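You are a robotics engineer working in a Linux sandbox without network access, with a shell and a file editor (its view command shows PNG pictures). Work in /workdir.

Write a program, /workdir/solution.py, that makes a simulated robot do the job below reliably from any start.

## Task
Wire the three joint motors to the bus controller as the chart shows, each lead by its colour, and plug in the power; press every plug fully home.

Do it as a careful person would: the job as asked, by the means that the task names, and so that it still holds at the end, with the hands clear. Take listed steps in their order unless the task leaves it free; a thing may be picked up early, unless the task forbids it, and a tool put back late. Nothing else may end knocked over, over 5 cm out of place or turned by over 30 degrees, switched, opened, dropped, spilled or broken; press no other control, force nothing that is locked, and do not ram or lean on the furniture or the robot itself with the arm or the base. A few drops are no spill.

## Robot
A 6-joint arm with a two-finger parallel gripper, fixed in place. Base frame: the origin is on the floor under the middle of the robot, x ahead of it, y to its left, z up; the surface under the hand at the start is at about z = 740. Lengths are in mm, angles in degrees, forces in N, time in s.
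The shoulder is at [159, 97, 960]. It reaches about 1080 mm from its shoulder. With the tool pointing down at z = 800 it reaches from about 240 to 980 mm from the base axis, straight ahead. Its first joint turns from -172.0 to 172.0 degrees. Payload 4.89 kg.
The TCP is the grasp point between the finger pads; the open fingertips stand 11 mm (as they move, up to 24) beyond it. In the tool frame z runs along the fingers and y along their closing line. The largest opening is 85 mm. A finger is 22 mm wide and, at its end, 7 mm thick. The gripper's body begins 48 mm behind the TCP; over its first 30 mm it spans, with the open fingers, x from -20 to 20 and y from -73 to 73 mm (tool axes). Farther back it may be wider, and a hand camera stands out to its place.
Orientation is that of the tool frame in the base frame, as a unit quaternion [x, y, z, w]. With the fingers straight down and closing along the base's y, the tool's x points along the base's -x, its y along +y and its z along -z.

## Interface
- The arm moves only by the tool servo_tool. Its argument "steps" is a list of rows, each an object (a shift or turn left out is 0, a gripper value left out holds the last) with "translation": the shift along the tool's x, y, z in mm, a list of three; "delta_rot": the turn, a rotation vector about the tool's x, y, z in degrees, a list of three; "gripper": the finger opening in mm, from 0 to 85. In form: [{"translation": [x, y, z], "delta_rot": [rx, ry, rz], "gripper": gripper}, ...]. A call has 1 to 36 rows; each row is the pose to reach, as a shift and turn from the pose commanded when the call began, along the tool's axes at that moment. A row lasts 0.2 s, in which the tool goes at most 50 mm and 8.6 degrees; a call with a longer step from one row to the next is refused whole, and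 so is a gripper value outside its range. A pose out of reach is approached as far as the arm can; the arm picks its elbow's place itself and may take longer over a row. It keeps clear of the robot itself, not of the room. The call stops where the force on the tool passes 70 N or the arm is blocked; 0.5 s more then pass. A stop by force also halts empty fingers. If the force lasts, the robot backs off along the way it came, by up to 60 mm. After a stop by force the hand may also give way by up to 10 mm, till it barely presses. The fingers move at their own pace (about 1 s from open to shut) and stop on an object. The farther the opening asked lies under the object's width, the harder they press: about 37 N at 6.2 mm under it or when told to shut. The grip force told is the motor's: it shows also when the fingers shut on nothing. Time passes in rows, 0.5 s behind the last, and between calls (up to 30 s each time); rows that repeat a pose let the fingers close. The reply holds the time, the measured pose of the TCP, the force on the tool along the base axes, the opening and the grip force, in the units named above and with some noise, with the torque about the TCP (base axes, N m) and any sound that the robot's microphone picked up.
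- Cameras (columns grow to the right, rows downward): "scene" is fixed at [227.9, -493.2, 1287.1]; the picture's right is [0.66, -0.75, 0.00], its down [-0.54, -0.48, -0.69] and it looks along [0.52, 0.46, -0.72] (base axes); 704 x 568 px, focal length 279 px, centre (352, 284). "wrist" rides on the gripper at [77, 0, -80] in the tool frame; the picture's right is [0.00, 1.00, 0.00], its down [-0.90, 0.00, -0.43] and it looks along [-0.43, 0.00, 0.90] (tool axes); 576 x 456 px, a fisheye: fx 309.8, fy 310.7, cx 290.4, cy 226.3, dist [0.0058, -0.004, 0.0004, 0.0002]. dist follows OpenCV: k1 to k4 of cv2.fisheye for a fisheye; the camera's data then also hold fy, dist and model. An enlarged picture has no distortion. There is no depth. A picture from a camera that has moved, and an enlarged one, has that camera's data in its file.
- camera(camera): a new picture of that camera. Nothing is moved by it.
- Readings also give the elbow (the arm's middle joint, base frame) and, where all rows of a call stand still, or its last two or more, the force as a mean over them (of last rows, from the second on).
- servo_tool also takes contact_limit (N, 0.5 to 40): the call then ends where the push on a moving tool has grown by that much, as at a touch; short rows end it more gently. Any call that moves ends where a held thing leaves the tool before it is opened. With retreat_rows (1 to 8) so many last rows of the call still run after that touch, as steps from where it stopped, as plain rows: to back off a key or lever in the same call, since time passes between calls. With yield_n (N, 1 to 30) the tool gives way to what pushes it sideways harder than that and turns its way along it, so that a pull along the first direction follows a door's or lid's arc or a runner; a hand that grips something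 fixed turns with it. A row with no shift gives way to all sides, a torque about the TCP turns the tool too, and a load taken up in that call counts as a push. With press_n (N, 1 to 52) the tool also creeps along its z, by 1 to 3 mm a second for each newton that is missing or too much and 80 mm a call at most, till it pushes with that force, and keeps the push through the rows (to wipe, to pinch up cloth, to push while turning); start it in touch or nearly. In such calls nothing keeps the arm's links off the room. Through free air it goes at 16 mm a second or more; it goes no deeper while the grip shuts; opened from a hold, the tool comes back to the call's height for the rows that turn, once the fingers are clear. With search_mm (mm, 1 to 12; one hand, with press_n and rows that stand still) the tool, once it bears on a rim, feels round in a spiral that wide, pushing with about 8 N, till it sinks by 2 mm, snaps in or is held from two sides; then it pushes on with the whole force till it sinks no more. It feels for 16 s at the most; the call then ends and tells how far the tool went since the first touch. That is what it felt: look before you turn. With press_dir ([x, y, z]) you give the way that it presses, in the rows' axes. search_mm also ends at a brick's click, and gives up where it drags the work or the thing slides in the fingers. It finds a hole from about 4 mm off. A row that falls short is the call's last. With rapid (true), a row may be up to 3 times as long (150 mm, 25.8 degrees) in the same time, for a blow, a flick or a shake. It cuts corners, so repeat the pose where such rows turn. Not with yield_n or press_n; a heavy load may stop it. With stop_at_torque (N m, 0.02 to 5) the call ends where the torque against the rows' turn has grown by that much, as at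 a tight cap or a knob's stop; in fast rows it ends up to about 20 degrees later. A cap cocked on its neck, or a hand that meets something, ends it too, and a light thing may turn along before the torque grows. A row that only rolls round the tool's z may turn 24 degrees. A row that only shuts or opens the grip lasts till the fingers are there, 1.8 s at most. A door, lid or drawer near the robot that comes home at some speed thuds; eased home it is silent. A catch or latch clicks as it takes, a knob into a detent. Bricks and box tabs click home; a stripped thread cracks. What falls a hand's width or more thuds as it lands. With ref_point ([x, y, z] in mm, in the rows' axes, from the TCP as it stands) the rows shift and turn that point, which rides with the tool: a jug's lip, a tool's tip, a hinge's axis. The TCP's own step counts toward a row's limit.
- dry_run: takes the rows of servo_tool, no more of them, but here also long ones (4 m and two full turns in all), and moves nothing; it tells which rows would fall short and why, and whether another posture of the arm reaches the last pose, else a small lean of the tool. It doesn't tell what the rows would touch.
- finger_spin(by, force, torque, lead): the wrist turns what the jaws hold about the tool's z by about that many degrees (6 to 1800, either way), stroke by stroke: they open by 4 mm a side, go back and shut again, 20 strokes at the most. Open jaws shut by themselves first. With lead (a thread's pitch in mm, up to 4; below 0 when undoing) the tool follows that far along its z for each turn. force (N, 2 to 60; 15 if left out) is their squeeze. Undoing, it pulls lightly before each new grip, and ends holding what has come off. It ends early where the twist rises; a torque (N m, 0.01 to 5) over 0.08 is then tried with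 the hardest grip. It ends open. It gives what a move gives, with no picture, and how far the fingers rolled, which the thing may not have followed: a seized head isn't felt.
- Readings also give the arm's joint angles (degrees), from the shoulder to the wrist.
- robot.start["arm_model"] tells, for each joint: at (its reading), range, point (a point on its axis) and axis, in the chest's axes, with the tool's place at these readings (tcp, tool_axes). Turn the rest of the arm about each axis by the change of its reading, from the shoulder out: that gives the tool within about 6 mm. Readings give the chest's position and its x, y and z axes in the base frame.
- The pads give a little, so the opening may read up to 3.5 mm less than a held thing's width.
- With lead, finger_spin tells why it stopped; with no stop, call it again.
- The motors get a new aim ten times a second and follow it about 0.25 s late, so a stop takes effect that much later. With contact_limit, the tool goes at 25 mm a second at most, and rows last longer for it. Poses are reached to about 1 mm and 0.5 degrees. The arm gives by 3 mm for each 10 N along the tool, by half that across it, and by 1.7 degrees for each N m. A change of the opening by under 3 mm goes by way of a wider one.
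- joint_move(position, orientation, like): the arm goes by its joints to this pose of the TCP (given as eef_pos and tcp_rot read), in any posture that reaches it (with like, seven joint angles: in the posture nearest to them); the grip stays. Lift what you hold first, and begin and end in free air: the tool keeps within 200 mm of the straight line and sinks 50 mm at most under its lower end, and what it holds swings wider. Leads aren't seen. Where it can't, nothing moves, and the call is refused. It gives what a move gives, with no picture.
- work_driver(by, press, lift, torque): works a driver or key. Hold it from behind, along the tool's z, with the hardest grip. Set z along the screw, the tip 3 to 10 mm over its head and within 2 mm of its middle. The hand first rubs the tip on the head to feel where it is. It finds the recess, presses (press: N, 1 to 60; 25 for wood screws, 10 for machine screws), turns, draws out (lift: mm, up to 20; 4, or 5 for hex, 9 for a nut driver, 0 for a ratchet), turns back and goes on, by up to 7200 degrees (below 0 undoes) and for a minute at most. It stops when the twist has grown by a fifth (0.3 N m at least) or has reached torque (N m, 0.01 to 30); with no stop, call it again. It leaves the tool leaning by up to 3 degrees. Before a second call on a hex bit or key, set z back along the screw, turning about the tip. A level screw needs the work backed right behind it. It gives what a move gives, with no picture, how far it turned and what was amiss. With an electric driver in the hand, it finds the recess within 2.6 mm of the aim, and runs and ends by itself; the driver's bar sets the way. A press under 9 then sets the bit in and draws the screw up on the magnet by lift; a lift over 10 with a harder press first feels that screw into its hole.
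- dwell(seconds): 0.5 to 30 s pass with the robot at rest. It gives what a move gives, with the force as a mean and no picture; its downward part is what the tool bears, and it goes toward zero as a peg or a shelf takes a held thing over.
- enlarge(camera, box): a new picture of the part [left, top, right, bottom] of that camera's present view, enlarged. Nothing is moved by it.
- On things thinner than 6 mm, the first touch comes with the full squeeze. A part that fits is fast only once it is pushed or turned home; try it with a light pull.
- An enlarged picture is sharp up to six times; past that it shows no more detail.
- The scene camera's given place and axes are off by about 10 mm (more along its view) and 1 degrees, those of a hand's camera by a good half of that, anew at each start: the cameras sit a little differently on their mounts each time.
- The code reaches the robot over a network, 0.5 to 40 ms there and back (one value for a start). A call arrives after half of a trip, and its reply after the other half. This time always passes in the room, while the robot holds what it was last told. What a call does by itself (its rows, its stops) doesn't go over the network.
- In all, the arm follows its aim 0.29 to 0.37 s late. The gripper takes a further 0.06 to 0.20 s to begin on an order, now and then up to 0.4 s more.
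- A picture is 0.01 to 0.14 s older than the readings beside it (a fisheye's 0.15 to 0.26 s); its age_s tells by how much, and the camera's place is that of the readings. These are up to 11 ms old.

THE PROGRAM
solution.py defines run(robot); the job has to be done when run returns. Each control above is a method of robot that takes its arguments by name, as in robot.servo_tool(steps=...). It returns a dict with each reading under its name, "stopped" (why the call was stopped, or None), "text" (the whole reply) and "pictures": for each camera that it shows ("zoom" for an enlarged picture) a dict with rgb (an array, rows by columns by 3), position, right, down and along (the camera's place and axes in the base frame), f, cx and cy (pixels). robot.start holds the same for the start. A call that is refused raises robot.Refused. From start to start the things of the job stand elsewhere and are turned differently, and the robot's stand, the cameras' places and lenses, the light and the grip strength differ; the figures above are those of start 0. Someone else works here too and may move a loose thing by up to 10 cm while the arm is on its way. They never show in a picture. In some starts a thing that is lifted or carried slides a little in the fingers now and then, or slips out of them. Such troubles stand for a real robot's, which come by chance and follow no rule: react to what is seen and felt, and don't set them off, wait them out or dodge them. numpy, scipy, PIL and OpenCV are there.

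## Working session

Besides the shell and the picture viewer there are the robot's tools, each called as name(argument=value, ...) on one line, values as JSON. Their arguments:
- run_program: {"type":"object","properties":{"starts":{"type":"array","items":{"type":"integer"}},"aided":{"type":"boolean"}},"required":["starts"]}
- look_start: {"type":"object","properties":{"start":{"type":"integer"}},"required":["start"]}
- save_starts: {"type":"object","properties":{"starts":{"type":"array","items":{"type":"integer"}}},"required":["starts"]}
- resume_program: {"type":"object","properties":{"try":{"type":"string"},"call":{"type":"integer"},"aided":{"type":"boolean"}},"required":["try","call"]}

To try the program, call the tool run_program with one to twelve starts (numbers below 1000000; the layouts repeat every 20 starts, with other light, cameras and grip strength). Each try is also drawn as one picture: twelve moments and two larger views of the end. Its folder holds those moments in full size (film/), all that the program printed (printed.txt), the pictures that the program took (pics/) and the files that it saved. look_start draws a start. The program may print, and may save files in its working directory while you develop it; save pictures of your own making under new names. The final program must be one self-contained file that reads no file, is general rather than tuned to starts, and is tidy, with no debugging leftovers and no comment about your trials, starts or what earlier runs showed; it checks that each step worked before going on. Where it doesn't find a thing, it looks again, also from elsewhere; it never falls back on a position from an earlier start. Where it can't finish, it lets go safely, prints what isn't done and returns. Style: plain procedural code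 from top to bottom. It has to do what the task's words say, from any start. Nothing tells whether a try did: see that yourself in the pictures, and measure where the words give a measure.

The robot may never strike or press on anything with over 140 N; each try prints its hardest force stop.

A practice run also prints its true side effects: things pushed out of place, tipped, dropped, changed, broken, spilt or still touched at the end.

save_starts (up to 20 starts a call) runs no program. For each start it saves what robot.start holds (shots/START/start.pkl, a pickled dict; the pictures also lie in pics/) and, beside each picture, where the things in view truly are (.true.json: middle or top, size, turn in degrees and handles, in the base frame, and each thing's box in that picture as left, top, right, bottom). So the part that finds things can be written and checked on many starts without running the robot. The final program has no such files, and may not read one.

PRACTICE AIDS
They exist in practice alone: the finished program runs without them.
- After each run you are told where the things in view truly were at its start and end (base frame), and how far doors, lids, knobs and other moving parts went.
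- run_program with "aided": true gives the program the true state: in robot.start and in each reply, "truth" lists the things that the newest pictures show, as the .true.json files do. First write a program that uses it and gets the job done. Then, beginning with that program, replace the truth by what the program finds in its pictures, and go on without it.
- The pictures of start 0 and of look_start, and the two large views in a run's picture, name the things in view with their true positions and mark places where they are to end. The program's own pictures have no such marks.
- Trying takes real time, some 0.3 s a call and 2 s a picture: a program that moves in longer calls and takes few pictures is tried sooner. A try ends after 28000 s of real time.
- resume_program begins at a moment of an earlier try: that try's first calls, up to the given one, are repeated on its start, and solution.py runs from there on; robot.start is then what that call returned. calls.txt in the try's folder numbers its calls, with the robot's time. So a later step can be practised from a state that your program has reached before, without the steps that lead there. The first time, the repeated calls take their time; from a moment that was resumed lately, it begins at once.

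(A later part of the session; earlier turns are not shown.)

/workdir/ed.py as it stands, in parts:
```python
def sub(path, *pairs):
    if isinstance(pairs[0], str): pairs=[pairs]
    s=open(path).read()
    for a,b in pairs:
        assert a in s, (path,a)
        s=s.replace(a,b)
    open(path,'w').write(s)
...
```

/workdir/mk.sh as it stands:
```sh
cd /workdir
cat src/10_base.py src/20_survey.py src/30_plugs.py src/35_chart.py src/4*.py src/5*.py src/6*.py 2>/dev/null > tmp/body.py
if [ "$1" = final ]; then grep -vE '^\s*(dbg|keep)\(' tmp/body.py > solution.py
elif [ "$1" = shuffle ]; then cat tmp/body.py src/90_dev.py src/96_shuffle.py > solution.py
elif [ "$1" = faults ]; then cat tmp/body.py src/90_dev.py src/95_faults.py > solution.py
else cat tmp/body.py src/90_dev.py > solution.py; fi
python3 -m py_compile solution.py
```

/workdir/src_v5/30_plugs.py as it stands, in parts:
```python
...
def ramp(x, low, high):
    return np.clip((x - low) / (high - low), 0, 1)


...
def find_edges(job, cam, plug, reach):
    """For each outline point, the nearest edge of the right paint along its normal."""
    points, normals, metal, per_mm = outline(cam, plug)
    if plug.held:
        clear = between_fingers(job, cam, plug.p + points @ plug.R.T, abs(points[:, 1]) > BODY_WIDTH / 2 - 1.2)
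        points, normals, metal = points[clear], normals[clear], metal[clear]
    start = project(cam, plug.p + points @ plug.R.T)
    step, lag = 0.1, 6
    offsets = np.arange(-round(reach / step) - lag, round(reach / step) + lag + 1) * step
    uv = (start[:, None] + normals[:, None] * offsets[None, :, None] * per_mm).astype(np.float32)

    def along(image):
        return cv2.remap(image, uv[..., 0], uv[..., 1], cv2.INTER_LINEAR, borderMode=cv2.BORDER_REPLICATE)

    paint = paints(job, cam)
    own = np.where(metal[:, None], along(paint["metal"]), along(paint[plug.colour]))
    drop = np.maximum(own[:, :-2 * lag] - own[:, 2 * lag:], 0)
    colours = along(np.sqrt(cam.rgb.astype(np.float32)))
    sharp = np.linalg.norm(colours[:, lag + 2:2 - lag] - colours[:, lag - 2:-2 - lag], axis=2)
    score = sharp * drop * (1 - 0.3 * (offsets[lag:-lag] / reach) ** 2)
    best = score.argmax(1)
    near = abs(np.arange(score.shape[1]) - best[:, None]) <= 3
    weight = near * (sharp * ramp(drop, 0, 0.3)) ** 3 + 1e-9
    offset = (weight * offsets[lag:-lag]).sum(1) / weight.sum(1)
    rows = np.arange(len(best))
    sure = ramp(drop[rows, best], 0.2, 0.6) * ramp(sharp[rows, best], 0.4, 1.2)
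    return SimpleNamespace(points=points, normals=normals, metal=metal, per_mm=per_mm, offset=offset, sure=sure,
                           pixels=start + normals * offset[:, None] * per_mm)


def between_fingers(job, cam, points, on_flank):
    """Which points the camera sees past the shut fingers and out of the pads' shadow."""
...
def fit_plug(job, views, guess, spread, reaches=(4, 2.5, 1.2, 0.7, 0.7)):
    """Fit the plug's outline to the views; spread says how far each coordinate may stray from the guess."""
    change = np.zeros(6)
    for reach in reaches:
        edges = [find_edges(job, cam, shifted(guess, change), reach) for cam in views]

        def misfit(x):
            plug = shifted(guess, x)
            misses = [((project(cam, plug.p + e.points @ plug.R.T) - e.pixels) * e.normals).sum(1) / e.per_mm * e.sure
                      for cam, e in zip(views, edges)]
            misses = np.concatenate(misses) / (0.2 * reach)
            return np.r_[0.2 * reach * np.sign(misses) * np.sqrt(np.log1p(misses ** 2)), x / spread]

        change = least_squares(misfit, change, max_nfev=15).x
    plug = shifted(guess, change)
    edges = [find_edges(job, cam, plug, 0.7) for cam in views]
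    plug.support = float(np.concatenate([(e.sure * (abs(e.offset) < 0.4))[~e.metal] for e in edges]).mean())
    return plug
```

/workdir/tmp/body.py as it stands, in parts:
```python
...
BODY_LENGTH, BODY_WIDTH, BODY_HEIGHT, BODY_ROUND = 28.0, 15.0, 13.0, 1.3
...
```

```bash
cd /workdir && cat src/45_grips.py src/50_work.py
```

```text
# ---------------------------------------------------------------- choosing a grip

def is_flat(plug):
    return abs(plug.R[2, 2]) >= abs(plug.R[2, 1])


def hindrance(points, grip):
    """How many of the points lie where the fingers and their links come down, or would be caught between them."""
    x, y, z = ((points - grip.tips) @ level_frame(grip.heading)).T
    out = abs(y) - grip.gap / 2
    in_finger = (abs(x) < FINGER_WIDTH / 2 + 1) & (out < 15)
    underside = np.where(in_finger, np.interp(out, [8, 15], [0, 8]), np.interp(out, [14, 28, 32, 55], [37, 43, 50, 85]))
    return float((ramp(z + 2 - underside, 0, 3) * (abs(x) < np.where(out < 5, 21, 16))).sum())


def grip_cost(job, points, grip):
    """Cables in the way count little, the boxes and the seated plugs much; so does a grip that failed before."""
    hard = [at(job, right, back, BOX_HEIGHT) for right in range(-160, 380, 4) for back in (2, -10)]
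    for socket in job.seated:
        hard += [job.sockets[socket] + side * job.left - back * job.ahead + 6 * UP
                 for side in (-8, 0, 8) for back in range(0, 36, 4)]
    repeats = sum(np.linalg.norm(grip.tips - tips) < 6 for tips in job.failed_grips)
    return hindrance(points, grip) + 30 * hindrance(np.array(hard), grip) + 8 * repeats


def without_plug(found, plug):
    """The clutter that is not the plug itself."""
    rest = []
    for name, points in found.items():
        x, y, _ = ((points - plug.p) @ level_frame(heading_of(plug.R[:, 0]))).T
        own = (x > -28) & (x < 31) & (abs(y) < (11 if name == plug.colour else 9.5))
        rest.append(points[~own] if name in (plug.colour, "metal") else points)
    return np.vstack(rest)


def pinned(found, plug):
    """Whether another lead lies over the plug or over its cable close behind it."""
    own = found[plug.colour]
    own = own[np.linalg.norm(own - plug.p, axis=1) < 65]
    others = np.vstack([points for name, points in found.items() if name not in (plug.colour, "metal")])
    apart = others[:, None] - own[None]
    over = (np.linalg.norm(apart[..., :2], axis=2) < 3) & (apart[..., 2] > 2.5)
    return over.any(1).sum() >= 3


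def new_grip(job, tips, way, gap, trail=0.0):
    """A grip on a plug, or on its cable a trail behind it.

    A plug that points away from the row is taken backward and laid down again with the hand swung round.
    """
    off = wrap(heading_of(way) - job.heading)
    backward = abs(off) > 125
    return SimpleNamespace(tips=tips, gap=gap, trail=trail, heading=job.heading + wrap(off + 180 * backward),
                           swing=-100 * np.sign(off) * backward)


def body_grip(job, plug, found):
    """The best grip across the plug's body."""
    points, frame, grips = without_plug(found, plug), level_frame(heading_of(plug.R[:, 0])), []
    for along in (-2, 1, -5, -8, -11):
        for gap, aside in ((23, 0), (20, 0), (23, 1.5), (23, -1.5)):
            for rise in (0, 3):
                tips = plug.p + along * plug.R[:, 0] + aside * frame[:, 1]
                tips[2] = max(tips[2] - 4, job.table + 2.5) + rise
                grip = new_grip(job, tips, plug.R[:, 0], gap)
                awkward = 0.15 * abs(along + 2) + 0.3 * (23 - gap) + 0.5 * abs(aside) + 0.5 * rise
                grip.cost = grip_cost(job, points, grip) + awkward + 100 * (abs(plug.R[2, 0]) > 0.6)
                grips.append(grip)
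    return min(grips, key=lambda grip: grip.cost)


def cable_grip(job, plug, found):
    """The best grip on the cable a little way behind the plug, or None."""
    own, others = found[plug.colour], np.vstack([points for name, points in found.items() if name != plug.colour])
    reached = np.linalg.norm(own - plug.p, axis=1) < 20
    linked = np.linalg.norm(own[:, None] - own[None], axis=2) < 12
    for _ in range(12):
        reached = linked[reached].any(0)
    grips = []
    for point in own[reached][::2]:
        near = own[np.linalg.norm(own - point, axis=1) < 10]
        distance = np.linalg.norm(point - plug.p)
        if not 27 < distance < 95 or len(near) < 10:
            continue
        _, spread, axes = np.linalg.svd((near - near.mean(0))[:, :2], full_matrices=False)
        if spread[1] > 0.5 * spread[0]:
            continue
        for depth, risk in ((12, 0), (6, 6)):
            tips = near.mean(0) - depth * UP
            tips[2] = max(tips[2], job.table + 0.7)
            grip = new_grip(job, tips, axes[0] * np.sign(axes[0] @ (plug.p - point)[:2]), 14, distance)
            beside = own[abs((own - tips) @ level_frame(grip.heading)[:, 1]) > 4]
            grip.cost = grip_cost(job, np.vstack([others, beside]), grip) + abs(distance - 45) / 15 + risk
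            grip.cost += hindrance(others, grip)
            grips.append(grip)
    return min(grips, key=lambda grip: grip.cost, default=None)


# ---------------------------------------------------------------- choosing a place

def loop_of(job, colour):
    """Roughly where a lead will hang, seen from above, once both its ends are in."""
    first, last = job.sockets[job.wiring[colour], :2]
    t = np.linspace(0, 1, 40)[:, None]
    for reach in range(20, 260, 5):
        bow = first + (last - first) * t * t * (3 - 2 * t) - (39 + 3 * reach * t * (1 - t)) * job.ahead[:2]
        if np.linalg.norm(np.diff(bow, axis=0), axis=1).sum() > CABLE_LENGTH:
            break
    return np.vstack([np.linspace(first, bow[0], 5), bow, np.linspace(bow[-1], last, 5)])


def shade(job, colours):
    """A plan picture of how much too near these leads will hang for the fingers. Near the row they need more room."""
    for colour in set(colours) - set(job.shades):
        job.shades[colour] = np.full(job.plan.grid.shape[:2], -99.0)
        for point in loop_of(job, colour):
            need = np.interp((job.origin[:2] - point) @ job.ahead[:2], [30, 70], [36, 21])
            distance = np.linalg.norm(job.plan.grid[..., :2] - point, axis=2)
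            job.shades[colour] = np.maximum(job.shades[colour], need - distance)
    return np.max([np.full(job.plan.grid.shape[:2], -99.0)] + [job.shades[colour] for colour in colours], axis=0)


def on_plan(job, image, points):
    """What a plan picture holds at these points."""
    right, back, _ = np.moveaxis(in_row(job, points) - in_row(job, job.plan.grid[0, 0]), -1, 0)
    return map_coordinates(image.astype(np.float32), [back / PLAN_STEP, right / PLAN_STEP], order=0)


def passes(job, start, goal, point):
    """Whether a plug that is carried from the start to the goal goes sideways past the point."""
    return ((start - point) @ job.left) * ((goal - point) @ job.left) < 0


def blocks(job, colour, points, before):
    """Whether a lead under this one would be wound round it on the way to its sockets, with this one's plug there."""
    under = [k for other in before if colour in job.plan.over[other] for k in free_sockets(job, other)]
    return sum(passes(job, job.plan.ends[k], job.sockets[k], points) for k in under) > 0


def in_the_way(job, plug, before):
    """Whether a loose plug would come to lie under these leads or hinder their wiring."""
    covered = on_plan(job, shade(job, before), plug.p + np.outer([10, -3, -16], plug.R[:, 0])).max() > 0
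    return covered or blocks(job, plug.colour, plug.p, before)


def crowding(job, plug, before, trail):
    """For each place on the plan, the cost of the room that a plug there lacks, now and once those leads hang."""
    distance = np.linalg.norm(job.plan.grid - plug.p, axis=2)
    own = {plug.colour: 60, "metal": 32}
    taken = sum((paint > 0.4) & (distance > own.get(name, -1)) for name, paint in job.plan.paint.items())
    room = cv2.distanceTransform((taken == 0).astype(np.uint8), cv2.DIST_L2, 5) * PLAN_STEP
    cost = 0
    for behind, wanted in ((-16, 14), (0, 26), (22, 12), (max(trail, 45), 5)):
        cost += 10 * np.maximum(wanted - np.roll(room, -round(behind / PLAN_STEP), 0), 0)
    for behind in (-10, 16):
        cost += 8 * np.maximum(np.roll(shade(job, [*wired(job), *before]), -round(behind / PLAN_STEP), 0) + 9, 0)
    return cost


def tangling(job, plug, before, trail):
    """For each place on the plan, the cost of the twists and the pull that carrying the plug there would cause."""
    grid = job.plan.grid
    cost = 500.0 * blocks(job, plug.colour, grid, before)
    for top in job.plan.over[plug.colour]:
        cost += 300 * sum(passes(job, plug.p, grid, job.plan.ends[k]) for k in job.wiring[top])
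    if plug.across is not None:
        cost += 900 * ~passes(job, plug.p, grid, plug.across)
    if plug.other is not None:
        cost += np.interp(plug.side * (plug.other.p - grid) @ job.left, [-200, 35, 75], [2500, 50, 0])
        span = np.linalg.norm(grid - trail * job.ahead - plug.other.p + 25 * plug.other.R[:, 0], axis=2)
        cost += 20 * np.maximum(span + trail - CABLE_LENGTH + 20, 0)
    return cost


def free_spot(job, plug, before=(), trail=25.0):
    """The nearest good place for a plug that points at the row, clear of the leads wired before it, and its cost."""
    right, back, _ = np.moveaxis(in_row(job, job.plan.grid), -1, 0)
    distance = np.linalg.norm(job.plan.grid - plug.p, axis=2)
    cost = distance + np.maximum(back - in_row(job, plug.p)[1], 0)
    cost += 3 * np.maximum(35 * job.tows[plug.colour] - distance, 0)
    cost += crowding(job, plug, before, trail) + tangling(job, plug, before, trail)
    rightmost = 60 if plug.colour == "black" else 470
    cost += 1e4 * ((back < 55) | (back + trail > 220) | (right < -75) | (right > rightmost))
    spot = job.plan.grid[np.unravel_index(cost.argmin(), cost.shape)]
    return np.array([*spot[:2], job.table + BODY_HEIGHT / 2]), cost.min()


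# ---------------------------------------------------------------- picking up and putting down

def take(job, grip):
    """Come down to a grip and shut the fingers. Returns False if something was in the way."""
    R = hand_frame(grip.heading)
    p = grip.tips + FINGER_REACH * UP - job.grip_offset * R[:, 1]
    clear = np.array([*p[:2], job.table + CARRY_HEIGHT + FINGER_REACH])
    if not (move(job, clear, R, gap=grip.gap, rest=2) and move(job, p + 24 * UP, pace=20, contact_limit=5)
            and creep(job, p + 14 * UP, R, 2)):
        return False
    move(job, p, R, pace=5, contact_limit=4)
    dbg("down", (job.p - p) @ level_frame(grip.heading))
    if job.p[2] > p[2] + 3:
        return False
    if job.p[2] < p[2] - 0.8 or job.reply["stopped"]:
        move(job, job.aim_p + 0.8 * UP)
    set_fingers(job, 0)
    return True


def take_plug(job, plug, grip):
    """Grip the plug's body. Returns its pose in the hand's frame, or None."""
    if not take(job, grip) or not BODY_HEIGHT - 1.5 < job.gap < BODY_WIDTH + 1.3:
        return None
    on_side = job.gap < (BODY_HEIGHT + BODY_WIDTH) / 2
    p = (plug.p - job.p) @ job.R
    p[1] = job.grip_offset
    axis = plug.R[:, 0] @ job.R
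    R = turn([0, np.degrees(np.arctan2(-axis[2], axis[0])), 0]) @ turn([90 * on_side, 0, 0])
    return plug_at(plug.colour, p, R, held=True)


def holding(job):
    return 10 < job.gap < 18


def let_go(job):
    """Open a little, so as to spare the neighbours, and rise clear; give way to a cable that hangs on a finger."""
    if job.reply["finger_force"] > 3:
        set_fingers(job, max(job.gap + 7.5, 14))
    for _ in range(8):
        top = np.array([*job.aim_p[:2], max(job.aim_p[2], job.table + CLEAR_HEIGHT + FINGER_REACH)])
        if move(job, top, pace=15, rest=3, contact_limit=4) and np.linalg.norm(job.force) < 2.5:
            return
        dbg("hooked", job.force)
        move(job, job.aim_p + 14 * unit(job.force * [1, 1, 0.3] + 0.01), pace=8, contact_limit=4)


def hand_pose_for(hold, p, R):
    """Where the hand must be to put the held plug at this pose."""
    hand = R @ hold.R.T
    return p - hand @ hold.p, hand


def carry(job, p, R, height=CARRY_HEIGHT):
    """Draw clear of the row, lift to the height, cross over and come down. False if the lead snags or slips."""
    level = max(job.table + height - 4 + FINGER_REACH, p[2])
    under_plug = any(abs((job.sockets[socket] - job.aim_p) @ job.left) < 20 for socket in job.seated)
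    back = max((72 if under_plug else 38) - in_row(job, job.aim_p)[1], 0)
    start = job.aim_p - back * job.ahead
    legs = [(start + 3 * UP, job.aim_R)] if back else []
    legs += [([*start[:2], level], job.aim_R), ([*p[:2], level], R), (p, R)]
    return all(move(job, goal, frame, pace=12, contact_limit=6) for goal, frame in legs)


def lower_and_let_go(job):
    """Let go where the hand is, but first bring what it holds down as far as it goes easily."""
    if job.reply["finger_force"] > 3 and job.gap > 1.5:
        move(job, np.array([*job.aim_p[:2], job.table + FINGER_REACH + 6]), pace=5, contact_limit=3)
    let_go(job)


def put_down(job, hold, spot, swing=0):
    """Lay the held plug at the spot, tipping it over if it lay on its side. Returns whether it got there."""
    dbg("put at", in_row(job, spot), swing)
    pitch = 0 if swing else np.degrees(np.arcsin(hold.R[2, 0]))
    R = hand_frame(job.heading + swing, float(np.clip(pitch, -20, 20)))
    p = spot - R @ hold.p
    p[2] = max(p[2] + 0.5 + 27 * abs((R @ hold.R)[2, 0]), job.table + 3 + FINGER_REACH)
    if not is_flat(hold):
        job.roll_way = -job.roll_way
        roll = turn(50 * job.roll_way * R[:, 0])
        p, R = spot + 10 * UP + roll @ (p - spot), roll @ R
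    if carry(job, p, R, CARRY_HEIGHT if job.seated else 35):
        let_go(job)
        return True
    lower_and_let_go(job)
    return False


def tow(job, plug, grip, before):
    """Draw a plug that cannot be gripped out into the open by its cable. Returns whether the hand got there."""
    if not take(job, grip) or not 1.5 < job.gap < 9.5:
        let_go(job)
        return False
    spot, _ = free_spot(job, plug, before, grip.trail)
    dbg("tow to", in_row(job, spot))
    p = spot - grip.trail * job.ahead + (FINGER_REACH - 2) * UP
    R = hand_frame(job.heading + grip.swing)
    if carry(job, p + 35 * (job.ahead + UP), R, 60) and move(job, p, R, pace=8, contact_limit=5):
        let_go(job)
        return True
    lower_and_let_go(job)
    return False


# ---------------------------------------------------------------- plugging in

def see_hold(job, hold):
    """How the plug sits in the fingers now; None if it is not made out."""
    guess = plug_at(hold.colour, job.p + job.R @ hold.p, job.R @ hold.R, held=True)
    cam = look_closely(job, guess.p, 34)
    plug = None
    slides = [(0, 0, 0), (0, -4, 0), (-4, 0, 0), (4, 0, 0), (0, -2, 15), (0, -2, -15), (0, -8, 0), (-8, 0, 0)]
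    for ahead, up, pitch in slides:
        start = shifted(guess, np.array([ahead, 0, up, 0, pitch, 0]))
        fit = fit_plug(job, [cam], start, np.array([4, 3, 3, 1, 8, 2]), (2, 1.2, 0.7, 0.7))
        if plug is None or fit.support > plug.support + 0.1:
            plug = fit
        if plug.support > 0.85:
            break
    dbg("hold", (plug.p - guess.p) @ guess.R, turn_of(guess.R.T @ plug.R), plug.support)
    keep("hold", cam, guess, plug, job.p, job.R, job.gap)
    if plug.support < 0.45:
        return None
    # One view tells depth and tilt poorly, so a small change in them counts only in part.
    change = np.r_[(plug.p - guess.p) @ guess.R, turn_of(guess.R.T @ plug.R)]
    if abs(change[2]) < 2 and abs(change[4]) < 5:
        plug = shifted(guess, change * [0.4, 1, 0.4, 0, 0.4, 0.4])
    seen = plug_at(hold.colour, (plug.p - job.p) @ job.R, job.R.T @ plug.R, held=True)
    job.grip_offset += 0.5 * (seen.p[1] - job.grip_offset)
    return seen


def press_home(job, p, socket):
    """Push on till the plug bottoms, then ease off. True if it snapped in or the hand got to p."""
    snapped, push = "snap" in job.reply["text"], 0
    for _ in range(24):
        if not move(job, job.aim_p + (1.5 if push < 9 else 1.0) * job.ahead, pace=2, rest=2) or not holding(job):
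            return False
        snapped |= "snap" in job.reply["text"]
        push, beyond = -job.force @ job.ahead, (job.p - p) @ job.ahead
        if push > (15 if snapped or beyond < -7 else 19) or beyond > 6:
            break
    dbg("pressed", snapped, (job.p - p) @ level_frame(job.heading))
    move(job, job.aim_p + job.ahead * ((job.p - job.aim_p) @ job.ahead), pace=3)
    if snapped:
        job.pressed.add(socket)
    return snapped or beyond > -0.5


def insert(job, hold, socket):
    """Carry the held plug to its socket and press it home. Returns whether that worked."""
    home = home_pose(job, hold.colour, socket)
    nose = nose_length(hold.colour)
    # The black plug is checked farther out, where it shows against the table instead of the dark box.
    stand_off = (nose + (48 if hold.colour == "black" else 14)) * job.ahead
    if not carry(job, *hand_pose_for(hold, home.p - stand_off, home.R)):
        return False
    for aside, up in ((0, 0), (0, 1.8), (0, -1.8), (1.5, 0), (-1.5, 0)):
        hold = see_hold(job, hold) if holding(job) else None
        if hold is None:
            return False
        p, R = hand_pose_for(hold, home.p + aside * job.left + up * UP, home.R)
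        if not (move(job, p - (nose + 14) * job.ahead, R, pace=5, contact_limit=6)
                and creep(job, p - (nose + 3) * job.ahead, R, 4)):
            return False
        move(job, p - 2 * job.ahead, R, pace=1.8, contact_limit=9)
        dbg("pushed", (job.p - p) @ home.R, job.force @ home.R)
        if holding(job) and (p - job.p) @ job.ahead < nose - 1 and press_home(job, p, socket):
            return True
        move(job, p - stand_off, R, pace=5)
    return False


def in_socket(job, plug, socket):
    """Whether the plug's nose is in the socket at all."""
    off = plug.p + (BODY_LENGTH / 2 + nose_length(plug.colour)) * plug.R[:, 0] - job.sockets[socket]
    return off @ job.ahead > -1 and np.linalg.norm(np.cross(off, job.ahead)) < 5


def is_home(job, plug, socket):
    short = (home_pose(job, plug.colour, socket).p - plug.p) @ job.ahead
    return short < 0.6 and np.linalg.norm(np.cross(plug.R[:, 0], job.ahead)) < 0.045


def check_socket(job, colour, socket):
    """Look at the plug in a socket. Returns its pose, or None, and the views."""
    home = home_pose(job, colour, socket)
    starts = [shifted(home, np.array([-out, 0, -droop / 3, 0, -droop, 0])) for out, droop in ((0, 0), (6, 0), (6, 15))]
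    views = close_views(job, home.p - 10 * job.ahead, 55)
    plug = best_fit(job, views, starts)
    keep("socket", views, home, plug)
    dbg("socket", socket, *(() if plug is None else ((plug.p - home.p) @ home.R, turn_of(home.R.T @ plug.R), plug.support)))
    return plug if plug is not None and in_socket(job, plug, socket) else None, views


def make_sure(job, colour, socket):
    """Look whether the socket holds its plug; press that again unless it snapped in and is seen to be fully home."""
    job.seated.pop(socket, None)
    job.confirmed.discard(socket)
    home = home_pose(job, colour, socket)
    for presses_left in (3, 2, 1, 0):
        plug, views = check_socket(job, colour, socket)
        if plug is None:
            job.pressed.discard(socket)
            return
        if is_home(job, plug, socket) and (socket in job.pressed or not presses_left):
            job.confirmed.add(socket)
        if socket in job.confirmed or not presses_left:
            break
        hold = take_plug(job, plug, body_grip(job, plug, clutter(job, views, home.p)))
        if hold is not None:
            p, R = hand_pose_for(hold, home.p, home.R)
            move(job, p + job.ahead * ((job.p - p) @ job.ahead), R, pace=2)
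            if press_home(job, p, socket):
                job.pressed.add(socket)
        let_go(job)
    job.seated[socket] = colour
```

```bash
cd /workdir && cat src/60_main.py src/90_dev.py src/95_faults.py src/96_shuffle.py; cat sm.sh lg.sh
```

```text
# ---------------------------------------------------------------- the order of work

def pair_up(job, loose):
    """Give each loose plug its socket, its lead's other plug, and its side: -1 for the left end, 1 for the right."""
    job.plan.ends = dict(enumerate(job.sockets))
    for colour, plugs in loose.items():
        sockets = free_sockets(job, colour)
        if len(plugs) < len(sockets):
            sockets = sorted(sockets, key=lambda k: sum(np.linalg.norm(job.sockets[k] - plug.p) for plug in plugs))
        ends = plugs + [home_pose(job, colour, k) for k in job.wiring[colour] if k in job.seated]
        for plug, socket in zip(plugs, sockets):
            plug.socket, plug.side = socket, 1 if socket == job.wiring[colour][-1] else -1
            plug.other = next((end for end in ends if end is not plug), None)
            job.plan.ends[socket], plug.across = plug.p, None


def unhooking(job, loose):
    """Where two loose leads are hooked into each other, the upper one nearest the plugs goes back across the other."""
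    for top, under in permutations(LEAD_COLOURS, 2):
        first, second = job.plan.over[under].get(top), job.plan.over[top].get(under)
        if first is None or second is None or (first - second) @ job.ahead < 20 or len(loose[top] + loose[under]) < 4:
            continue
        plug, passed = (min(loose[colour], key=lambda end: np.linalg.norm(end.p - first)) for colour in (top, under))
        if job.moved_aside[plug.socket] < 2:
            plug.across = passed.p
            return [SimpleNamespace(cost=-50, plug=plug, before=())]
    return []


def first_end_cost(job, plug, before, places):
    """What it costs to plug this end in first. Its other end gets drawn along and should come to lie in the open."""
    if len(free_sockets(job, plug.colour)) < 2 or plug.other is None:
        return 0
    socket, other = in_row(job, job.sockets[plug.socket]), in_row(job, places[plug.other.socket])
    apart = plug.side * (socket[0] - other[0])
    rest = at(job, socket[0] - plug.side * np.clip(apart, 95, 180), 0.75 * other[1] + 15, 0)
    near = [np.linalg.norm((p - rest)[:2]) for k, p in places.items()
            if not any(k in job.wiring[colour] for colour in (plug.colour, *before))]
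    covered = on_plan(job, shade(job, [*wired(job), *before]), rest[None])[0] + 8
    way = np.linalg.norm(places[plug.socket] - job.sockets[plug.socket])
    crowded = np.interp(min(near, default=60), [0, 35, 60], [40, 5, 0])
    return 100 * (apart < 45) + 3 * np.clip(covered, 0, 30) + crowded + way / 100


def openings(job, order, loose):
    """The steps that can begin wiring the leads one by one in this order, each with the cost of the whole."""
    places = {plug.socket: plug.p for plugs in loose.values() for plug in plugs}
    total, asides = 0, []
    for k, colour in enumerate(order):
        before, half_wired = order[:k], len(free_sockets(job, colour)) < len(job.wiring[colour])
        covered = any(in_the_way(job, plug, wired(job)) for plug in loose[colour])
        total += 25 * len(job.plan.over[colour].keys() & order[k + 1:]) + k * (30 * half_wired + 50 * covered)
        for plug in (plug for plug in loose[colour] if in_the_way(job, plug, before)):
            spot, cost = free_spot(job, plug, before)
            effort = 10 + cost / 8 + 25 * half_wired + 12 * job.moved_aside[plug.socket]
            total += min(effort, 70)
            if effort < 70:
                places[plug.socket] = spot
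                if in_the_way(job, plug, order[:1]):
                    asides.append((plug, before, effort))
    ends = [[first_end_cost(job, plug, order[:k], places) for plug in loose[colour]] for k, colour in enumerate(order)]
    total += sum(min(costs, default=0) for costs in ends)
    steps = [SimpleNamespace(cost=total + effort / 20, plug=plug, before=before) for plug, before, effort in asides]
    for plug, cost in zip(loose[order[0]], ends[0]):
        skipped = sum(75 - effort for *_, effort in asides)
        steps.append(SimpleNamespace(cost=total + cost - min(ends[0]) + skipped, plug=plug, before=()))
    dbg("order", "".join(c[0] for c in order), round(float(total)), [(q.socket, in_row(job, places[q.socket])[:2].round().astype(int).tolist()) for c in order for q in loose[c] if places[q.socket] is not q.p], [np.round(e).astype(int).tolist() for e in ends])
    return steps


def next_steps(job, colours, loose):
    """What can be done now, cheapest first: a plug into its socket, or aside from the leads to be wired before it."""
    pair_up(job, loose)
    last = () if "black" in colours else ("black",)
    steps = [step for order in permutations(colours) for step in openings(job, order + last, loose)]
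    steps = sorted(steps + unhooking(job, loose), key=lambda step: step.cost)
    dbg("steps", [(s.plug.colour[0] + "LR"[s.plug.side > 0] + (" aside" if s.before else ""), round(float(s.cost))) for s in steps[:5]])
    return steps


def grips_for(job, guess):
    """Look closely at a loose plug. Returns its pose and the ways to take it, by the body or by the cable."""
    seen, found = inspect(job, guess)
    colour, plug, grips = guess.colour, guess, []
    job.unseen[colour] = job.unseen[colour] + 1 if seen is None else 0
    if seen is not None:
        plug = SimpleNamespace(**{**vars(guess), "p": seen.p, "R": seen.R})
        for socket in job.wiring[colour]:
            if in_socket(job, plug, socket):
                job.seated[socket] = colour
                return plug, []
        grips.append(body_grip(job, plug, found))
        grips[0].cost += 8 * pinned(found, plug) + 8 * job.misses[colour]
        dbg("seen", plug.colour, in_row(job, plug.p), "head", wrap(heading_of(plug.R[:, 0]) - job.heading), "up", plug.R[2], seen.support, "cost", grips[0].cost, grips[0].gap, (grips[0].tips - plug.p) @ level_frame(grips[0].heading))
    grip = cable_grip(job, plug, found)
    if grip is not None and job.unseen[colour] != 1:
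        grip.cost += 12 + 6 * job.tows[colour]
        grips.append(grip)
    return plug, grips


def handle(job, plug, grip, before):
    """Put a loose plug in its socket, or lay it down afresh if it lies badly or in the way of other leads.

    Returns False if the grip missed or the plug could not be carried off.
    """
    hold = take_plug(job, plug, grip)
    if hold is None:
        dbg("missed", job.gap)
        let_go(job)
        return False
    if before or plug.across is not None or grip.swing or not is_flat(hold) or abs(hold.R[2, 0]) > 0.35:
        return put_down(job, hold, free_spot(job, plug, before)[0], grip.swing)
    if insert(job, hold, plug.socket):
        let_go(job)
        job.seated[plug.socket] = plug.colour
        job.misses[plug.colour] = job.tows[plug.colour] = 0
        return True
    if holding(job):
        return put_down(job, hold, free_spot(job, plug)[0])
    let_go(job)
    make_sure(job, plug.colour, plug.socket)
    return True


def do_step(job, plug, grip, before):
    """Work on a plug with this grip, and keep count so that what does not help is not tried over and over."""
    if grip.trail:
        dbg("tow", in_row(job, grip.tips), grip.cost)
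        worked = tow(job, plug, grip, before)
        job.tows[plug.colour] += 1
        job.misses[plug.colour] = 0
    else:
        worked = handle(job, plug, grip, before)
        job.misses[plug.colour] += not worked
    if not worked:
        dbg("FAILED")
        job.failed_grips.append(grip.tips)


def advance(job, colours):
    """Look over the table and take the best step toward wiring these leads."""
    loose = look_over(job, colours)
    best, looked_at = None, {}
    for step in next_steps(job, colours, loose):
        if best is not None and best[0] < step.cost + 5:
            break
        if id(step.plug) not in looked_at:
            looked_at[id(step.plug)] = grips_for(job, step.plug)
        plug, grips = looked_at[id(step.plug)]
        for grip in grips:
            if best is None or step.cost + grip.cost < best[0]:
                best = step.cost + grip.cost, plug, grip, step
    if best is not None:
        _, plug, grip, step = best
        dbg("do", plug.colour, plug.socket, "aside" if step.before else "across" if plug.across is not None else "")
        job.moved_aside[plug.socket] += bool(step.before) or plug.across is not None
        do_step(job, plug, grip, step.before)
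        return
    for colour in colours:
        for socket in free_sockets(job, colour):
            make_sure(job, colour, socket)


def wire(job, colours):
    """Plug in these leads, the power last, then look at every plug; go on till all of them are in."""
    for _ in range(60):
        pending = [colour for colour in colours if free_sockets(job, colour)]
        if pending:
            advance(job, [colour for colour in pending if colour != "black"] or pending)
            continue
        for socket, colour in sorted(job.seated.items()):
            make_sure(job, colour, socket)
        if not any(free_sockets(job, colour) for colour in colours):
            return
    raise GiveUp("too many tries")


def finish(job):
    """Let go of whatever is held and draw the hand up and back, clear of the work."""
    if job.reply["finger_force"] > 3:
        lower_and_let_go(job)
    move(job, np.array([*job.aim_p[:2], max(job.aim_p[2], job.table + 220)]), pace=25)
    if job.seated:
        move(job, at(job, 150, 110, 280), hand_frame(job.heading))


def run(robot):
    job = begin(robot)
    try:
        find_row(job)
        survey_sockets(job)
        dbg("mount", job.mount_error, "table", job.table, job.wood)
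        job.wiring = {**read_chart(job), "black": [0]}
        wire(job, LEAD_COLOURS)
        wire(job, [*LEAD_COLOURS, "black"])
    except (GiveUp, robot.Refused) as trouble:
        print("Stopped:", trouble)
    finish(job)
    missing = [f"{colour} in socket {socket + 1} from the left" for colour, sockets in job.wiring.items()
               for socket in sockets if socket not in job.confirmed]
    if job.wiring and not missing:
        print("Done: every plug is home.")
    else:
        print("Not done:", ", ".join(missing) or "nothing is plugged in")


# ======== development wrapper (not part of the final program)
_real_run = run
_trace = []
_log = []


class _Spy:
    def __init__(self, robot):
        self._r, self.start, self.Refused, self.n = robot, robot.start, robot.Refused, 0
        self.faults, self.rng = 0, np.random.default_rng(int(robot.start['pictures']['wrist']['rgb'].sum()))

    def __getattr__(self, name):
        f = getattr(self._r, name)

        def call(**kw):
            import inspect as I
            self.n += 1
            st = I.stack()
            names = [s.function for s in st]
            if FAULT and name == "servo_tool" and "carry" in names and len(kw["steps"]) > 4 and self.faults < FAULT_MAX and self.rng.random() < FAULT:
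                self.faults += 1
                k = int(self.rng.integers(2, len(kw["steps"])))
                rows = [dict(r) for r in kw["steps"][:k]]
                rows[-1]["gripper"] = 24.0
                f(steps=rows + [rows[-1]] * 2)
                self._r.dwell(seconds=0.6)
                r = f(steps=[{"translation": [0, 0, 0], "gripper": 0.0}])
                r["stopped"] = "injected drop"
                dbg("INJECTED DROP at", in_row(_jobs[0], r["eef_pos"]), "gap", r["finger_gap"], "call", self.n)
                self.n += 2
                return r
            r = f(**kw)
            who = ">".join(s.function for s in st[1:5][::-1])
            if "eef_pos" in r and name != "camera":
                job = _jobs[0]
                extra = [l for l in r["text"].split("\n") if l.startswith(("heard", "stopped")) or "short" in l or "reach" in l]
                opts = {k: v for k, v in kw.items() if k != "steps"}
                want = job.aim_p + job.aim_R @ np.array(kw["steps"][-1]["translation"]) if "steps" in kw else job.aim_p
                fr = (lambda v: in_row(job, v)) if hasattr(job, "sockets") else (lambda v: np.array(v))
                F = np.array(r.get("mean force", r["wrist_force"]))
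                if hasattr(job, "sockets"):
                    F = F @ np.column_stack([-job.left, -job.ahead, UP])
                _trace.append(f"{self.n} {r['clock']:.1f} {who} n={len(kw.get('steps', []))} {opts} aim{fr(want).round(1)} at{fr(r['eef_pos']).round(1)} F{F.round(1)} gap {r['finger_gap']} {np.round(r['joint angles']).astype(int).tolist()} {extra}")
            else:
                _trace.append(f"{self.n} {who} {name}")
            if "truth" in r:
                _truths.append((self.n, r["truth"]))
            return r
        return call


FAULT, FAULT_MAX = 0, 3
_jobs = []
_truths = []
_begin = begin


def begin(robot):
    _jobs.append(_begin(robot))
    return _jobs[0]


def dbg(*a):
    _trace.append("# " + " ".join(str(np.round(x, 2)) if isinstance(x, (np.ndarray, float, np.floating)) else str(x) for x in a))


def _slim(o):
    if isinstance(o, SimpleNamespace):
        d = {k: _slim(v) for k, v in vars(o).items() if k not in ("paint", "plan", "grid", "edges", "robot", "other", "reply")}
        if isinstance(d.get("rgb"), np.ndarray):
            d["rgb"] = cv2.imencode(".jpg", d["rgb"], [cv2.IMWRITE_JPEG_QUALITY, 94, cv2.IMWRITE_JPEG_SAMPLING_FACTOR, cv2.IMWRITE_JPEG_SAMPLING_FACTOR_444])[1].tobytes()
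        return SimpleNamespace(**d)
    if isinstance(o, (list, tuple)):
        return type(o)(_slim(v) for v in o)
    if type(o) is dict:
        return {k: _slim(v) for k, v in o.items()}
    return o


def keep(*a):
    _log.append((len(_trace), *_slim(a)))


def run(robot):
    import pickle, traceback, resource, time
    try:
        _real_run(_Spy(robot))
    except Exception:
        print("CRASH", traceback.format_exc()[-1500:])
    dbg("peak MB", resource.getrusage(resource.RUSAGE_SELF).ru_maxrss // 1024, "cpu s", round(time.process_time()))
    open("trace.txt", "w").write("\n".join(_trace))
    pickle.dump({"job": vars(_slim(_jobs[0])), "log": _log, "truth": _truths}, open("out.pkl", "wb"))


# ======== injected faults (practice only)
MODES = dict(drop=0.2, half=0.2, slide=0.25, side=0.12)
_f = SimpleNamespace(n=0, rng=None)


def _chance(job, mode):
    if _f.rng is None:
        _f.rng = np.random.default_rng(int(job.robot.start['pictures']['wrist']['rgb'].sum()) + 1)
    if _f.n < 5 and _f.rng.random() < MODES[mode]:
        _f.n += 1
        dbg("INJECTED", mode, "call", job.robot.n)
        return True


_see_hold, _press_home, _take_plug, _insert = see_hold, press_home, take_plug, insert


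def see_hold(job, hold):
    if _chance(job, "drop"):
        set_fingers(job, 23)
        job.robot.dwell(seconds=0.6)
        set_fingers(job, 0)
    return _see_hold(job, hold)


def press_home(job, p, socket):
    import inspect as I
    if I.stack()[1].function == "insert" and _chance(job, "half"):
        move(job, job.aim_p - _f.rng.uniform(0, 5) * job.ahead, pace=3)
        return True
    return _press_home(job, p, socket)


def take_plug(job, plug, grip):
    import inspect as I
    if I.stack()[1].function == "handle" and _chance(job, "slide"):
        shift = level_frame(grip.heading) @ [_f.rng.uniform(-6, 6), 0, _f.rng.uniform(0, 5)]
        grip.tips = grip.tips + shift
        pitch = _f.rng.uniform(-10, 10)
        dbg("slid by", shift @ level_frame(grip.heading), pitch)
        hold = _take_plug(job, plug, grip)
        if hold is not None:
            hold.p = hold.p + shift @ job.R
            hold.R = hold.R @ turn([0, pitch, 0])
        return hold
    return _take_plug(job, plug, grip)


def insert(job, hold, socket):
    if _chance(job, "side"):
        spot = job.p + job.R @ hold.p
        hold.R = hold.R @ turn([90, 0, 0])
        put_down(job, hold, spot)
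        return False
    return _insert(job, hold, socket)


# ======== rearranging the leads before the job (practice only)
_read_chart = read_chart


def read_chart(job):
    wiring = _read_chart(job)
    job.wiring = {**wiring, "black": [0]}
    rng = np.random.default_rng(int(job.robot.start['pictures']['wrist']['rgb'].sum()) + 2)
    for colour in rng.permutation(LEAD_COLOURS)[:2]:
        loose = look_over(job, LEAD_COLOURS)
        if len(loose[colour]) < 2:
            continue
        others = np.array([q.p for c, v in loose.items() if c != colour for q in v])
        mid = in_row(job, (loose[colour][0].p + loose[colour][1].p) / 2)
        for _ in range(500):
            s, d, a = mid[0] + rng.choice([-1, 1]) * rng.uniform(35, 100), rng.uniform(60, 160), rng.uniform(-35, 35)
            spots = [at(job, s, d, 6.5) + side * 45 * level_frame(job.heading + a)[:, 1] for side in (1, -1)]
            near = min(np.linalg.norm(others - p, axis=1).min() for p in spots)
            if near > 32 and all(52 < in_row(job, p)[1] < 175 and -70 < in_row(job, p)[0] < 400 for p in spots):
                break
        for side in ((1, 0) if s > mid[0] else (0, 1)):
            if len(loose[colour]) == 2:
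                pair_up(job, loose)
                plug, grips = grips_for(job, loose[colour][side])
                if grips and not grips[0].trail and grips[0].cost < 14:
                    hold = take_plug(job, plug, grips[0])
                    put_down(job, hold, spots[side], a) if hold is not None else let_go(job)
            if side == (0 if s > mid[0] else 1):
                break
            loose = look_over(job, LEAD_COLOURS)
    dbg("do SHUFFLED|")
    _log.clear()
    return wiring
for d in /workdir/runs/$1_start*; do d=$(basename $d); echo "== ${d#*start}: $(sh /workdir/lg.sh $d 'over|under|steps|pushed|socket|hold|pressed True|seen|put|peak|tow to' | sed 's/^do //; s/\[.*//' | tr -d ' ' | tr '\n' ' ' | cut -c1-400)"; done
grep '^#' /workdir/runs/$1/trace.txt | grep -vE "^# (order|look|chart|mount|down${2:+|$2})" | tr -s ' ' | sed "s/'//g; s/orange/o/g; s/yellow/y/g; s/green/g/g; s/black/b/g; s/^# //; s/, /,/g" | cut -c1-170
```

```bash
cd /workdir && cat > tmp/e.py <<'EOF'
from ed import *
sub("src/30_plugs.py",
("""    if plug.held:
        clear = between_fingers(job, cam, plug.p + points @ plug.R.T, abs(points[:, 1]) > BODY_WIDTH / 2 - 1.2)
        points, normals, metal = points[clear], normals[clear], metal[clear]
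""",
"""    shown = np.ones(len(points), bool)
    if plug.held:
        shown = between_fingers(job, cam, plug.p + points @ plug.R.T, abs(points[:, 1]) > BODY_WIDTH / 2 - 1.2)
"""),
("""    sure = ramp(drop[rows, best], 0.2, 0.6) * ramp(sharp[rows, best], 0.4, 1.2)
    return SimpleNamespace(points=points, normals=normals, metal=metal, per_mm=per_mm, offset=offset, sure=sure,
                           pixels=start + normals * offset[:, None] * per_mm)
""",
"""    sure = shown * ramp(drop[rows, best], 0.2, 0.6) * ramp(sharp[rows, best], 0.4, 1.2)
    return SimpleNamespace(points=points, normals=normals, painted=shown & ~metal, per_mm=per_mm, offset=offset,
                           sure=sure, pixels=start + normals * offset[:, None] * per_mm)
"""),
("""    plug.support = float(np.concatenate([(e.sure * (abs(e.offset) < 0.4))[~e.metal] for e in edges]).mean())
""",
"""    hits = np.concatenate([(e.sure * (abs(e.offset) < 0.4))[e.painted] for e in edges])
    plug.support = float(hits.sum() / max(len(hits), 10))
"""))
sub("src/60_main.py", "    except (GiveUp, robot.Refused) as trouble:", "    except (GiveUp, robot.Refused, cv2.error, ValueError) as trouble:")
EOF
PYTHONPATH=. python3 tmp/e.py && sh mk.sh && ls runs | tail -12 && sh lg.sh 030_start452 'over|under|steps|pushed|socket|hold|pressed True|peak' | head -150
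```

```text
029_start434
029_start435
029_start438
030_start442
030_start448
030_start451
030_start452
030_start453
030_start454
030_start455
030_start458
030_start459
seen y [140.86 85.45 6.47] head 8.1 up [-0. -0.04 1. ] 0.96 cost 0.0 23 [-2. -0. -3.97]
do y 2 aside
INJECTED slide call 36
slid by [4.82 0. 3.58] 6.71
put at [138. 66. 6.5] -0.0
FAILED
seen o [90.37 88.71 6.39] head -30.24 up [ 0.01 -0.01 1. ] 0.89 cost 0.0 23 [-2. 0. -3.89]
do o 4 
INJECTED half call 74
seen o [36.54 44.21 7.04] head 34.18 up [0.01 0.02 1. ] 0.85 cost 0.0 23 [-2. 0. -4.01]
do o 1 
INJECTED slide call 87
slid by [3.3 0. 4.63] 0.93
seen y [227.7 73.15 6.38] head 6.45 up [-0. 0. 1.] 0.97 cost 8.0 23 [-2. 0. -3.88]
seen y [137.99 71.34 6.88] head 1.74 up [-0.01 0.02 1. ] 0.99 cost 21.41 23 [ 1. 1.5 -1.01]
do y 5 
INJECTED slide call 129
slid by [ 0.14 -0. 1.79] -1.84
INJECTED half call 145
seen y [133.1 68.76 6.79] head 12.22 up [-0.02 -0.03 1. ] 0.95 cost 13.81 23 [ 1. 1.5 -4.02]
do y 2 
tow [148.93 134.28 0.7 ] 13.5
tow to [128. 68. 6.5]
seen y [124.19 67.57 6.71] head -2.14 up [-0.01 -0.02 1. ] 0.78 cost 37.45 23 [-5. 0. -3.96]
do y 2 
tow [128.76 147.38 0.7 ] 20.31
tow to [106. 56. 6.5]
seen y [100.61 55.7 6.48] head -1.35 up [-0. 0.01 1. ] 0.91 cost 65.78 23 [-11. 1.5 -0.96]
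seen g [267.2 139.37 6.22] head 0.2 up [-0.01 -0.02 1. ] 0.79 cost 0.0 23 [-2. -0. -3.72]
do g 3 
seen g [314.08 124.66 6.49] head -68.72 up [-0. 0.01 1. ] 0.84 cost 0.0 23 [-2. -0. -3.99]
do g 6 
seen y [100.47 55.75 6.39] head -1.37 up [0. 0. 1.] 0.87 cost 63.53 23 [-11. 1.5 -0.89]
do y 2 
tow [103.64 141.18 0.7 ] 58.97
FAILED
seen y [100.43 55.89 6.88] head -1.33 up [-0. 0.01 1. ] 0.92 cost 65.77 23 [-11. 1.5 -0.97]
do y 2 
missed 22.3
FAILED
seen y [100.42 55.66 6.61] head -1.4 up [-0. -0.01 1. ] 0.95 cost 78.6 23 [-5. 1.5 -0.99]
do y 2 
tow [104. 143. 0.7] 77.11
FAILED
seen y [100.54 55.49 6.62] head -1.06 up [ 0. -0.01 1. ] 0.94 cost 69.9 23 [-5. 1.5 -1. ]
do y 2 
missed 22.9
FAILED
seen y [100.59 55.34 6.41] head -1.09 up [-0. -0.02 1. ] 0.94 cost 81.6 23 [ 1. 1.5 -0.91]
do y 2 
missed 22.7
FAILED
seen y [100.8 55.66 6.64] head -1.08 up [-0. 0.01 1. ] 0.97 cost 85.87 23 [-11. 1.5 -0.97]
do y 2 
missed 23.6
FAILED
seen y [100.49 55.58 6.88] head -1.13 up [-0. 0. 1.] 0.97 cost 101.21 20 [ 1. -0. -1.]
do y 2 
tow [99.84 92.44 0.7 ] 88.49
FAILED
seen y [100.4 55.35 6.24] head -1.52 up [0. 0.03 1. ] 0.95 cost 70.01 23 [-5. 1.5 -0.74]
do y 2 
missed 23.5
FAILED
seen y [100.57 55.4 6.67] head -1.43 up [ 0. -0.02 1. ] 0.95 cost 86.33 20 [ 1. 0. -1.]
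do y 2 
missed 19.5
FAILED
seen y [100.51 55.35 6.55] head -1.39 up [-0. 0. 1.] 0.98 cost 83.55 20 [-11. -0. -0.95]
do y 2 
missed 19.7
FAILED
seen y [100.57 55.44 6.75] head -1.3 up [-0. -0.04 1. ] 0.89 cost 114.22 23 [-5. 1.5 -0.99]
do y 2 
tow [99.75 86.25 0.7 ] 95.26
FAILED
seen y [100.64 55.44 6.7 ] head -1.52 up [-0. -0.01 1. ] 0.97 cost 74.83 20 [-11. 0. -0.99]
do y 2 
missed 20.2
FAILED
seen y [100.49 55.47 6.48] head -1.49 up [-0. -0. 1.] 0.99 cost 79.74 20 [ 1. -0. -0.98]
do y 2 
missed 20.1
FAILED
seen y [100.54 55.12 6.26] head -1.4 up [-0. -0.03 1. ] 0.9 cost 96.25 23 [-5. 1.5 -3.76]
do y 2 
missed 23.2
FAILED
seen y [100.54 55.34 6.63] head -1.51 up [-0. 0.01 1. ] 0.99 cost 105.1 23 [ 1. 1.5 -1. ]
do y 2 
tow [99.16 98.58 0.7 ] 98.08
FAILED
seen y [100.5 55.37 6.28] head -1.59 up [ 0. -0. 1.] 0.98 cost 80.09 23 [-5. 1.5 -0.78]
do y 2 
missed 23.1
FAILED
seen y [100.48 55.29 6.5 ] head -1.54 up [ 0. -0.02 1. ] 0.93 cost 88.46 23 [ 1. 1.5 -1. ]
do y 2 
missed 23.2
FAILED
seen y [100.52 55.45 6.77] head -1.6 up [-0. -0.02 1. ] 0.94 cost 98.91 20 [-11. 0. -0.97]
do y 2 
missed 20.4
FAILED
seen y [100.48 55.29 6.32] head -1.59 up [ 0. -0.03 1. ] 0.9 cost 113.65 23 [ 1. 1.5 -0.82]
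do y 2 
tow [ 99. 105. 0.7] 110.31
FAILED
seen y [100.26 55.17 6.53] head -2.17 up [-0. -0.01 1. ] 0.98 cost 85.45 23 [ 1. 1.5 -1. ]
do y 2 
missed 22.9
FAILED
seen y [100.33 55.22 6.55] head -2.08 up [-0. -0.03 1. ] 0.91 cost 99.86 23 [-5. 1.5 -3.98]
do y 2 
missed 23.8
FAILED
seen y [100.2 55.13 6.42] head -2.22 up [-0. -0.01 1. ] 0.95 cost 109.82 23 [ 1. 1.5 -0.92]
do y 2 
missed 22.9
FAILED
seen y [100.31 55.06 6.36] head -2.21 up [-0. -0.02 1. ] 0.92 cost 116.82 23 [-11. -1.5 -0.86]
do y 2 
missed 23.6
FAILED
seen y [100.27 55.29 6.77] head -2.22 up [-0. 0. 1.] 0.99 cost 129.42 23 [-5. 1.5 -3.98]
do y 2 
tow [ 98.57 116.14 0.7 ] 119.12
FAILED
seen y [100.43 55.22 6.31] head -2.26 up [ 0. -0.01 1. ] 0.95 cost 98.49 23 [ 1. 1.5 -0.81]
do y 2 
missed 23.6
FAILED
seen y [100.25 55.28 6.58] head -2.25 up [-0. -0. 1.] 0.98 cost 107.79 23 [-5. 1.5 -3.99]
do y 2 
missed 23.9
FAILED
seen y [100.27 55.2 6.76] head -2.18 up [-0. -0.03 1. ] 0.9 cost 115.39 23 [-11. -1.5 -0.96]
do y 2 
missed 22.6
FAILED
seen y [100.29 55.11 6.83] head -2.22 up [-0. 0.01 1. ] 1.0 cost 130.9 23 [-11. -1.5 -0.99]
do y 2 
tow [99.14 83.95 0.7 ] 127.39
FAILED
seen y [100.32 55.08 6.33] head -2.25 up [ 0. -0.02 1. ] 0.95 cost 106.09 23 [ 1. 1.5 -0.83]
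do y 2 
missed 22.5
FAILED
seen y [100.24 55.11 6.37] head -2.11 up [-0.01 -0.03 1. ] 0.91 cost 115.03 23 [-11. -1.5 -0.87]
do y 2 
```

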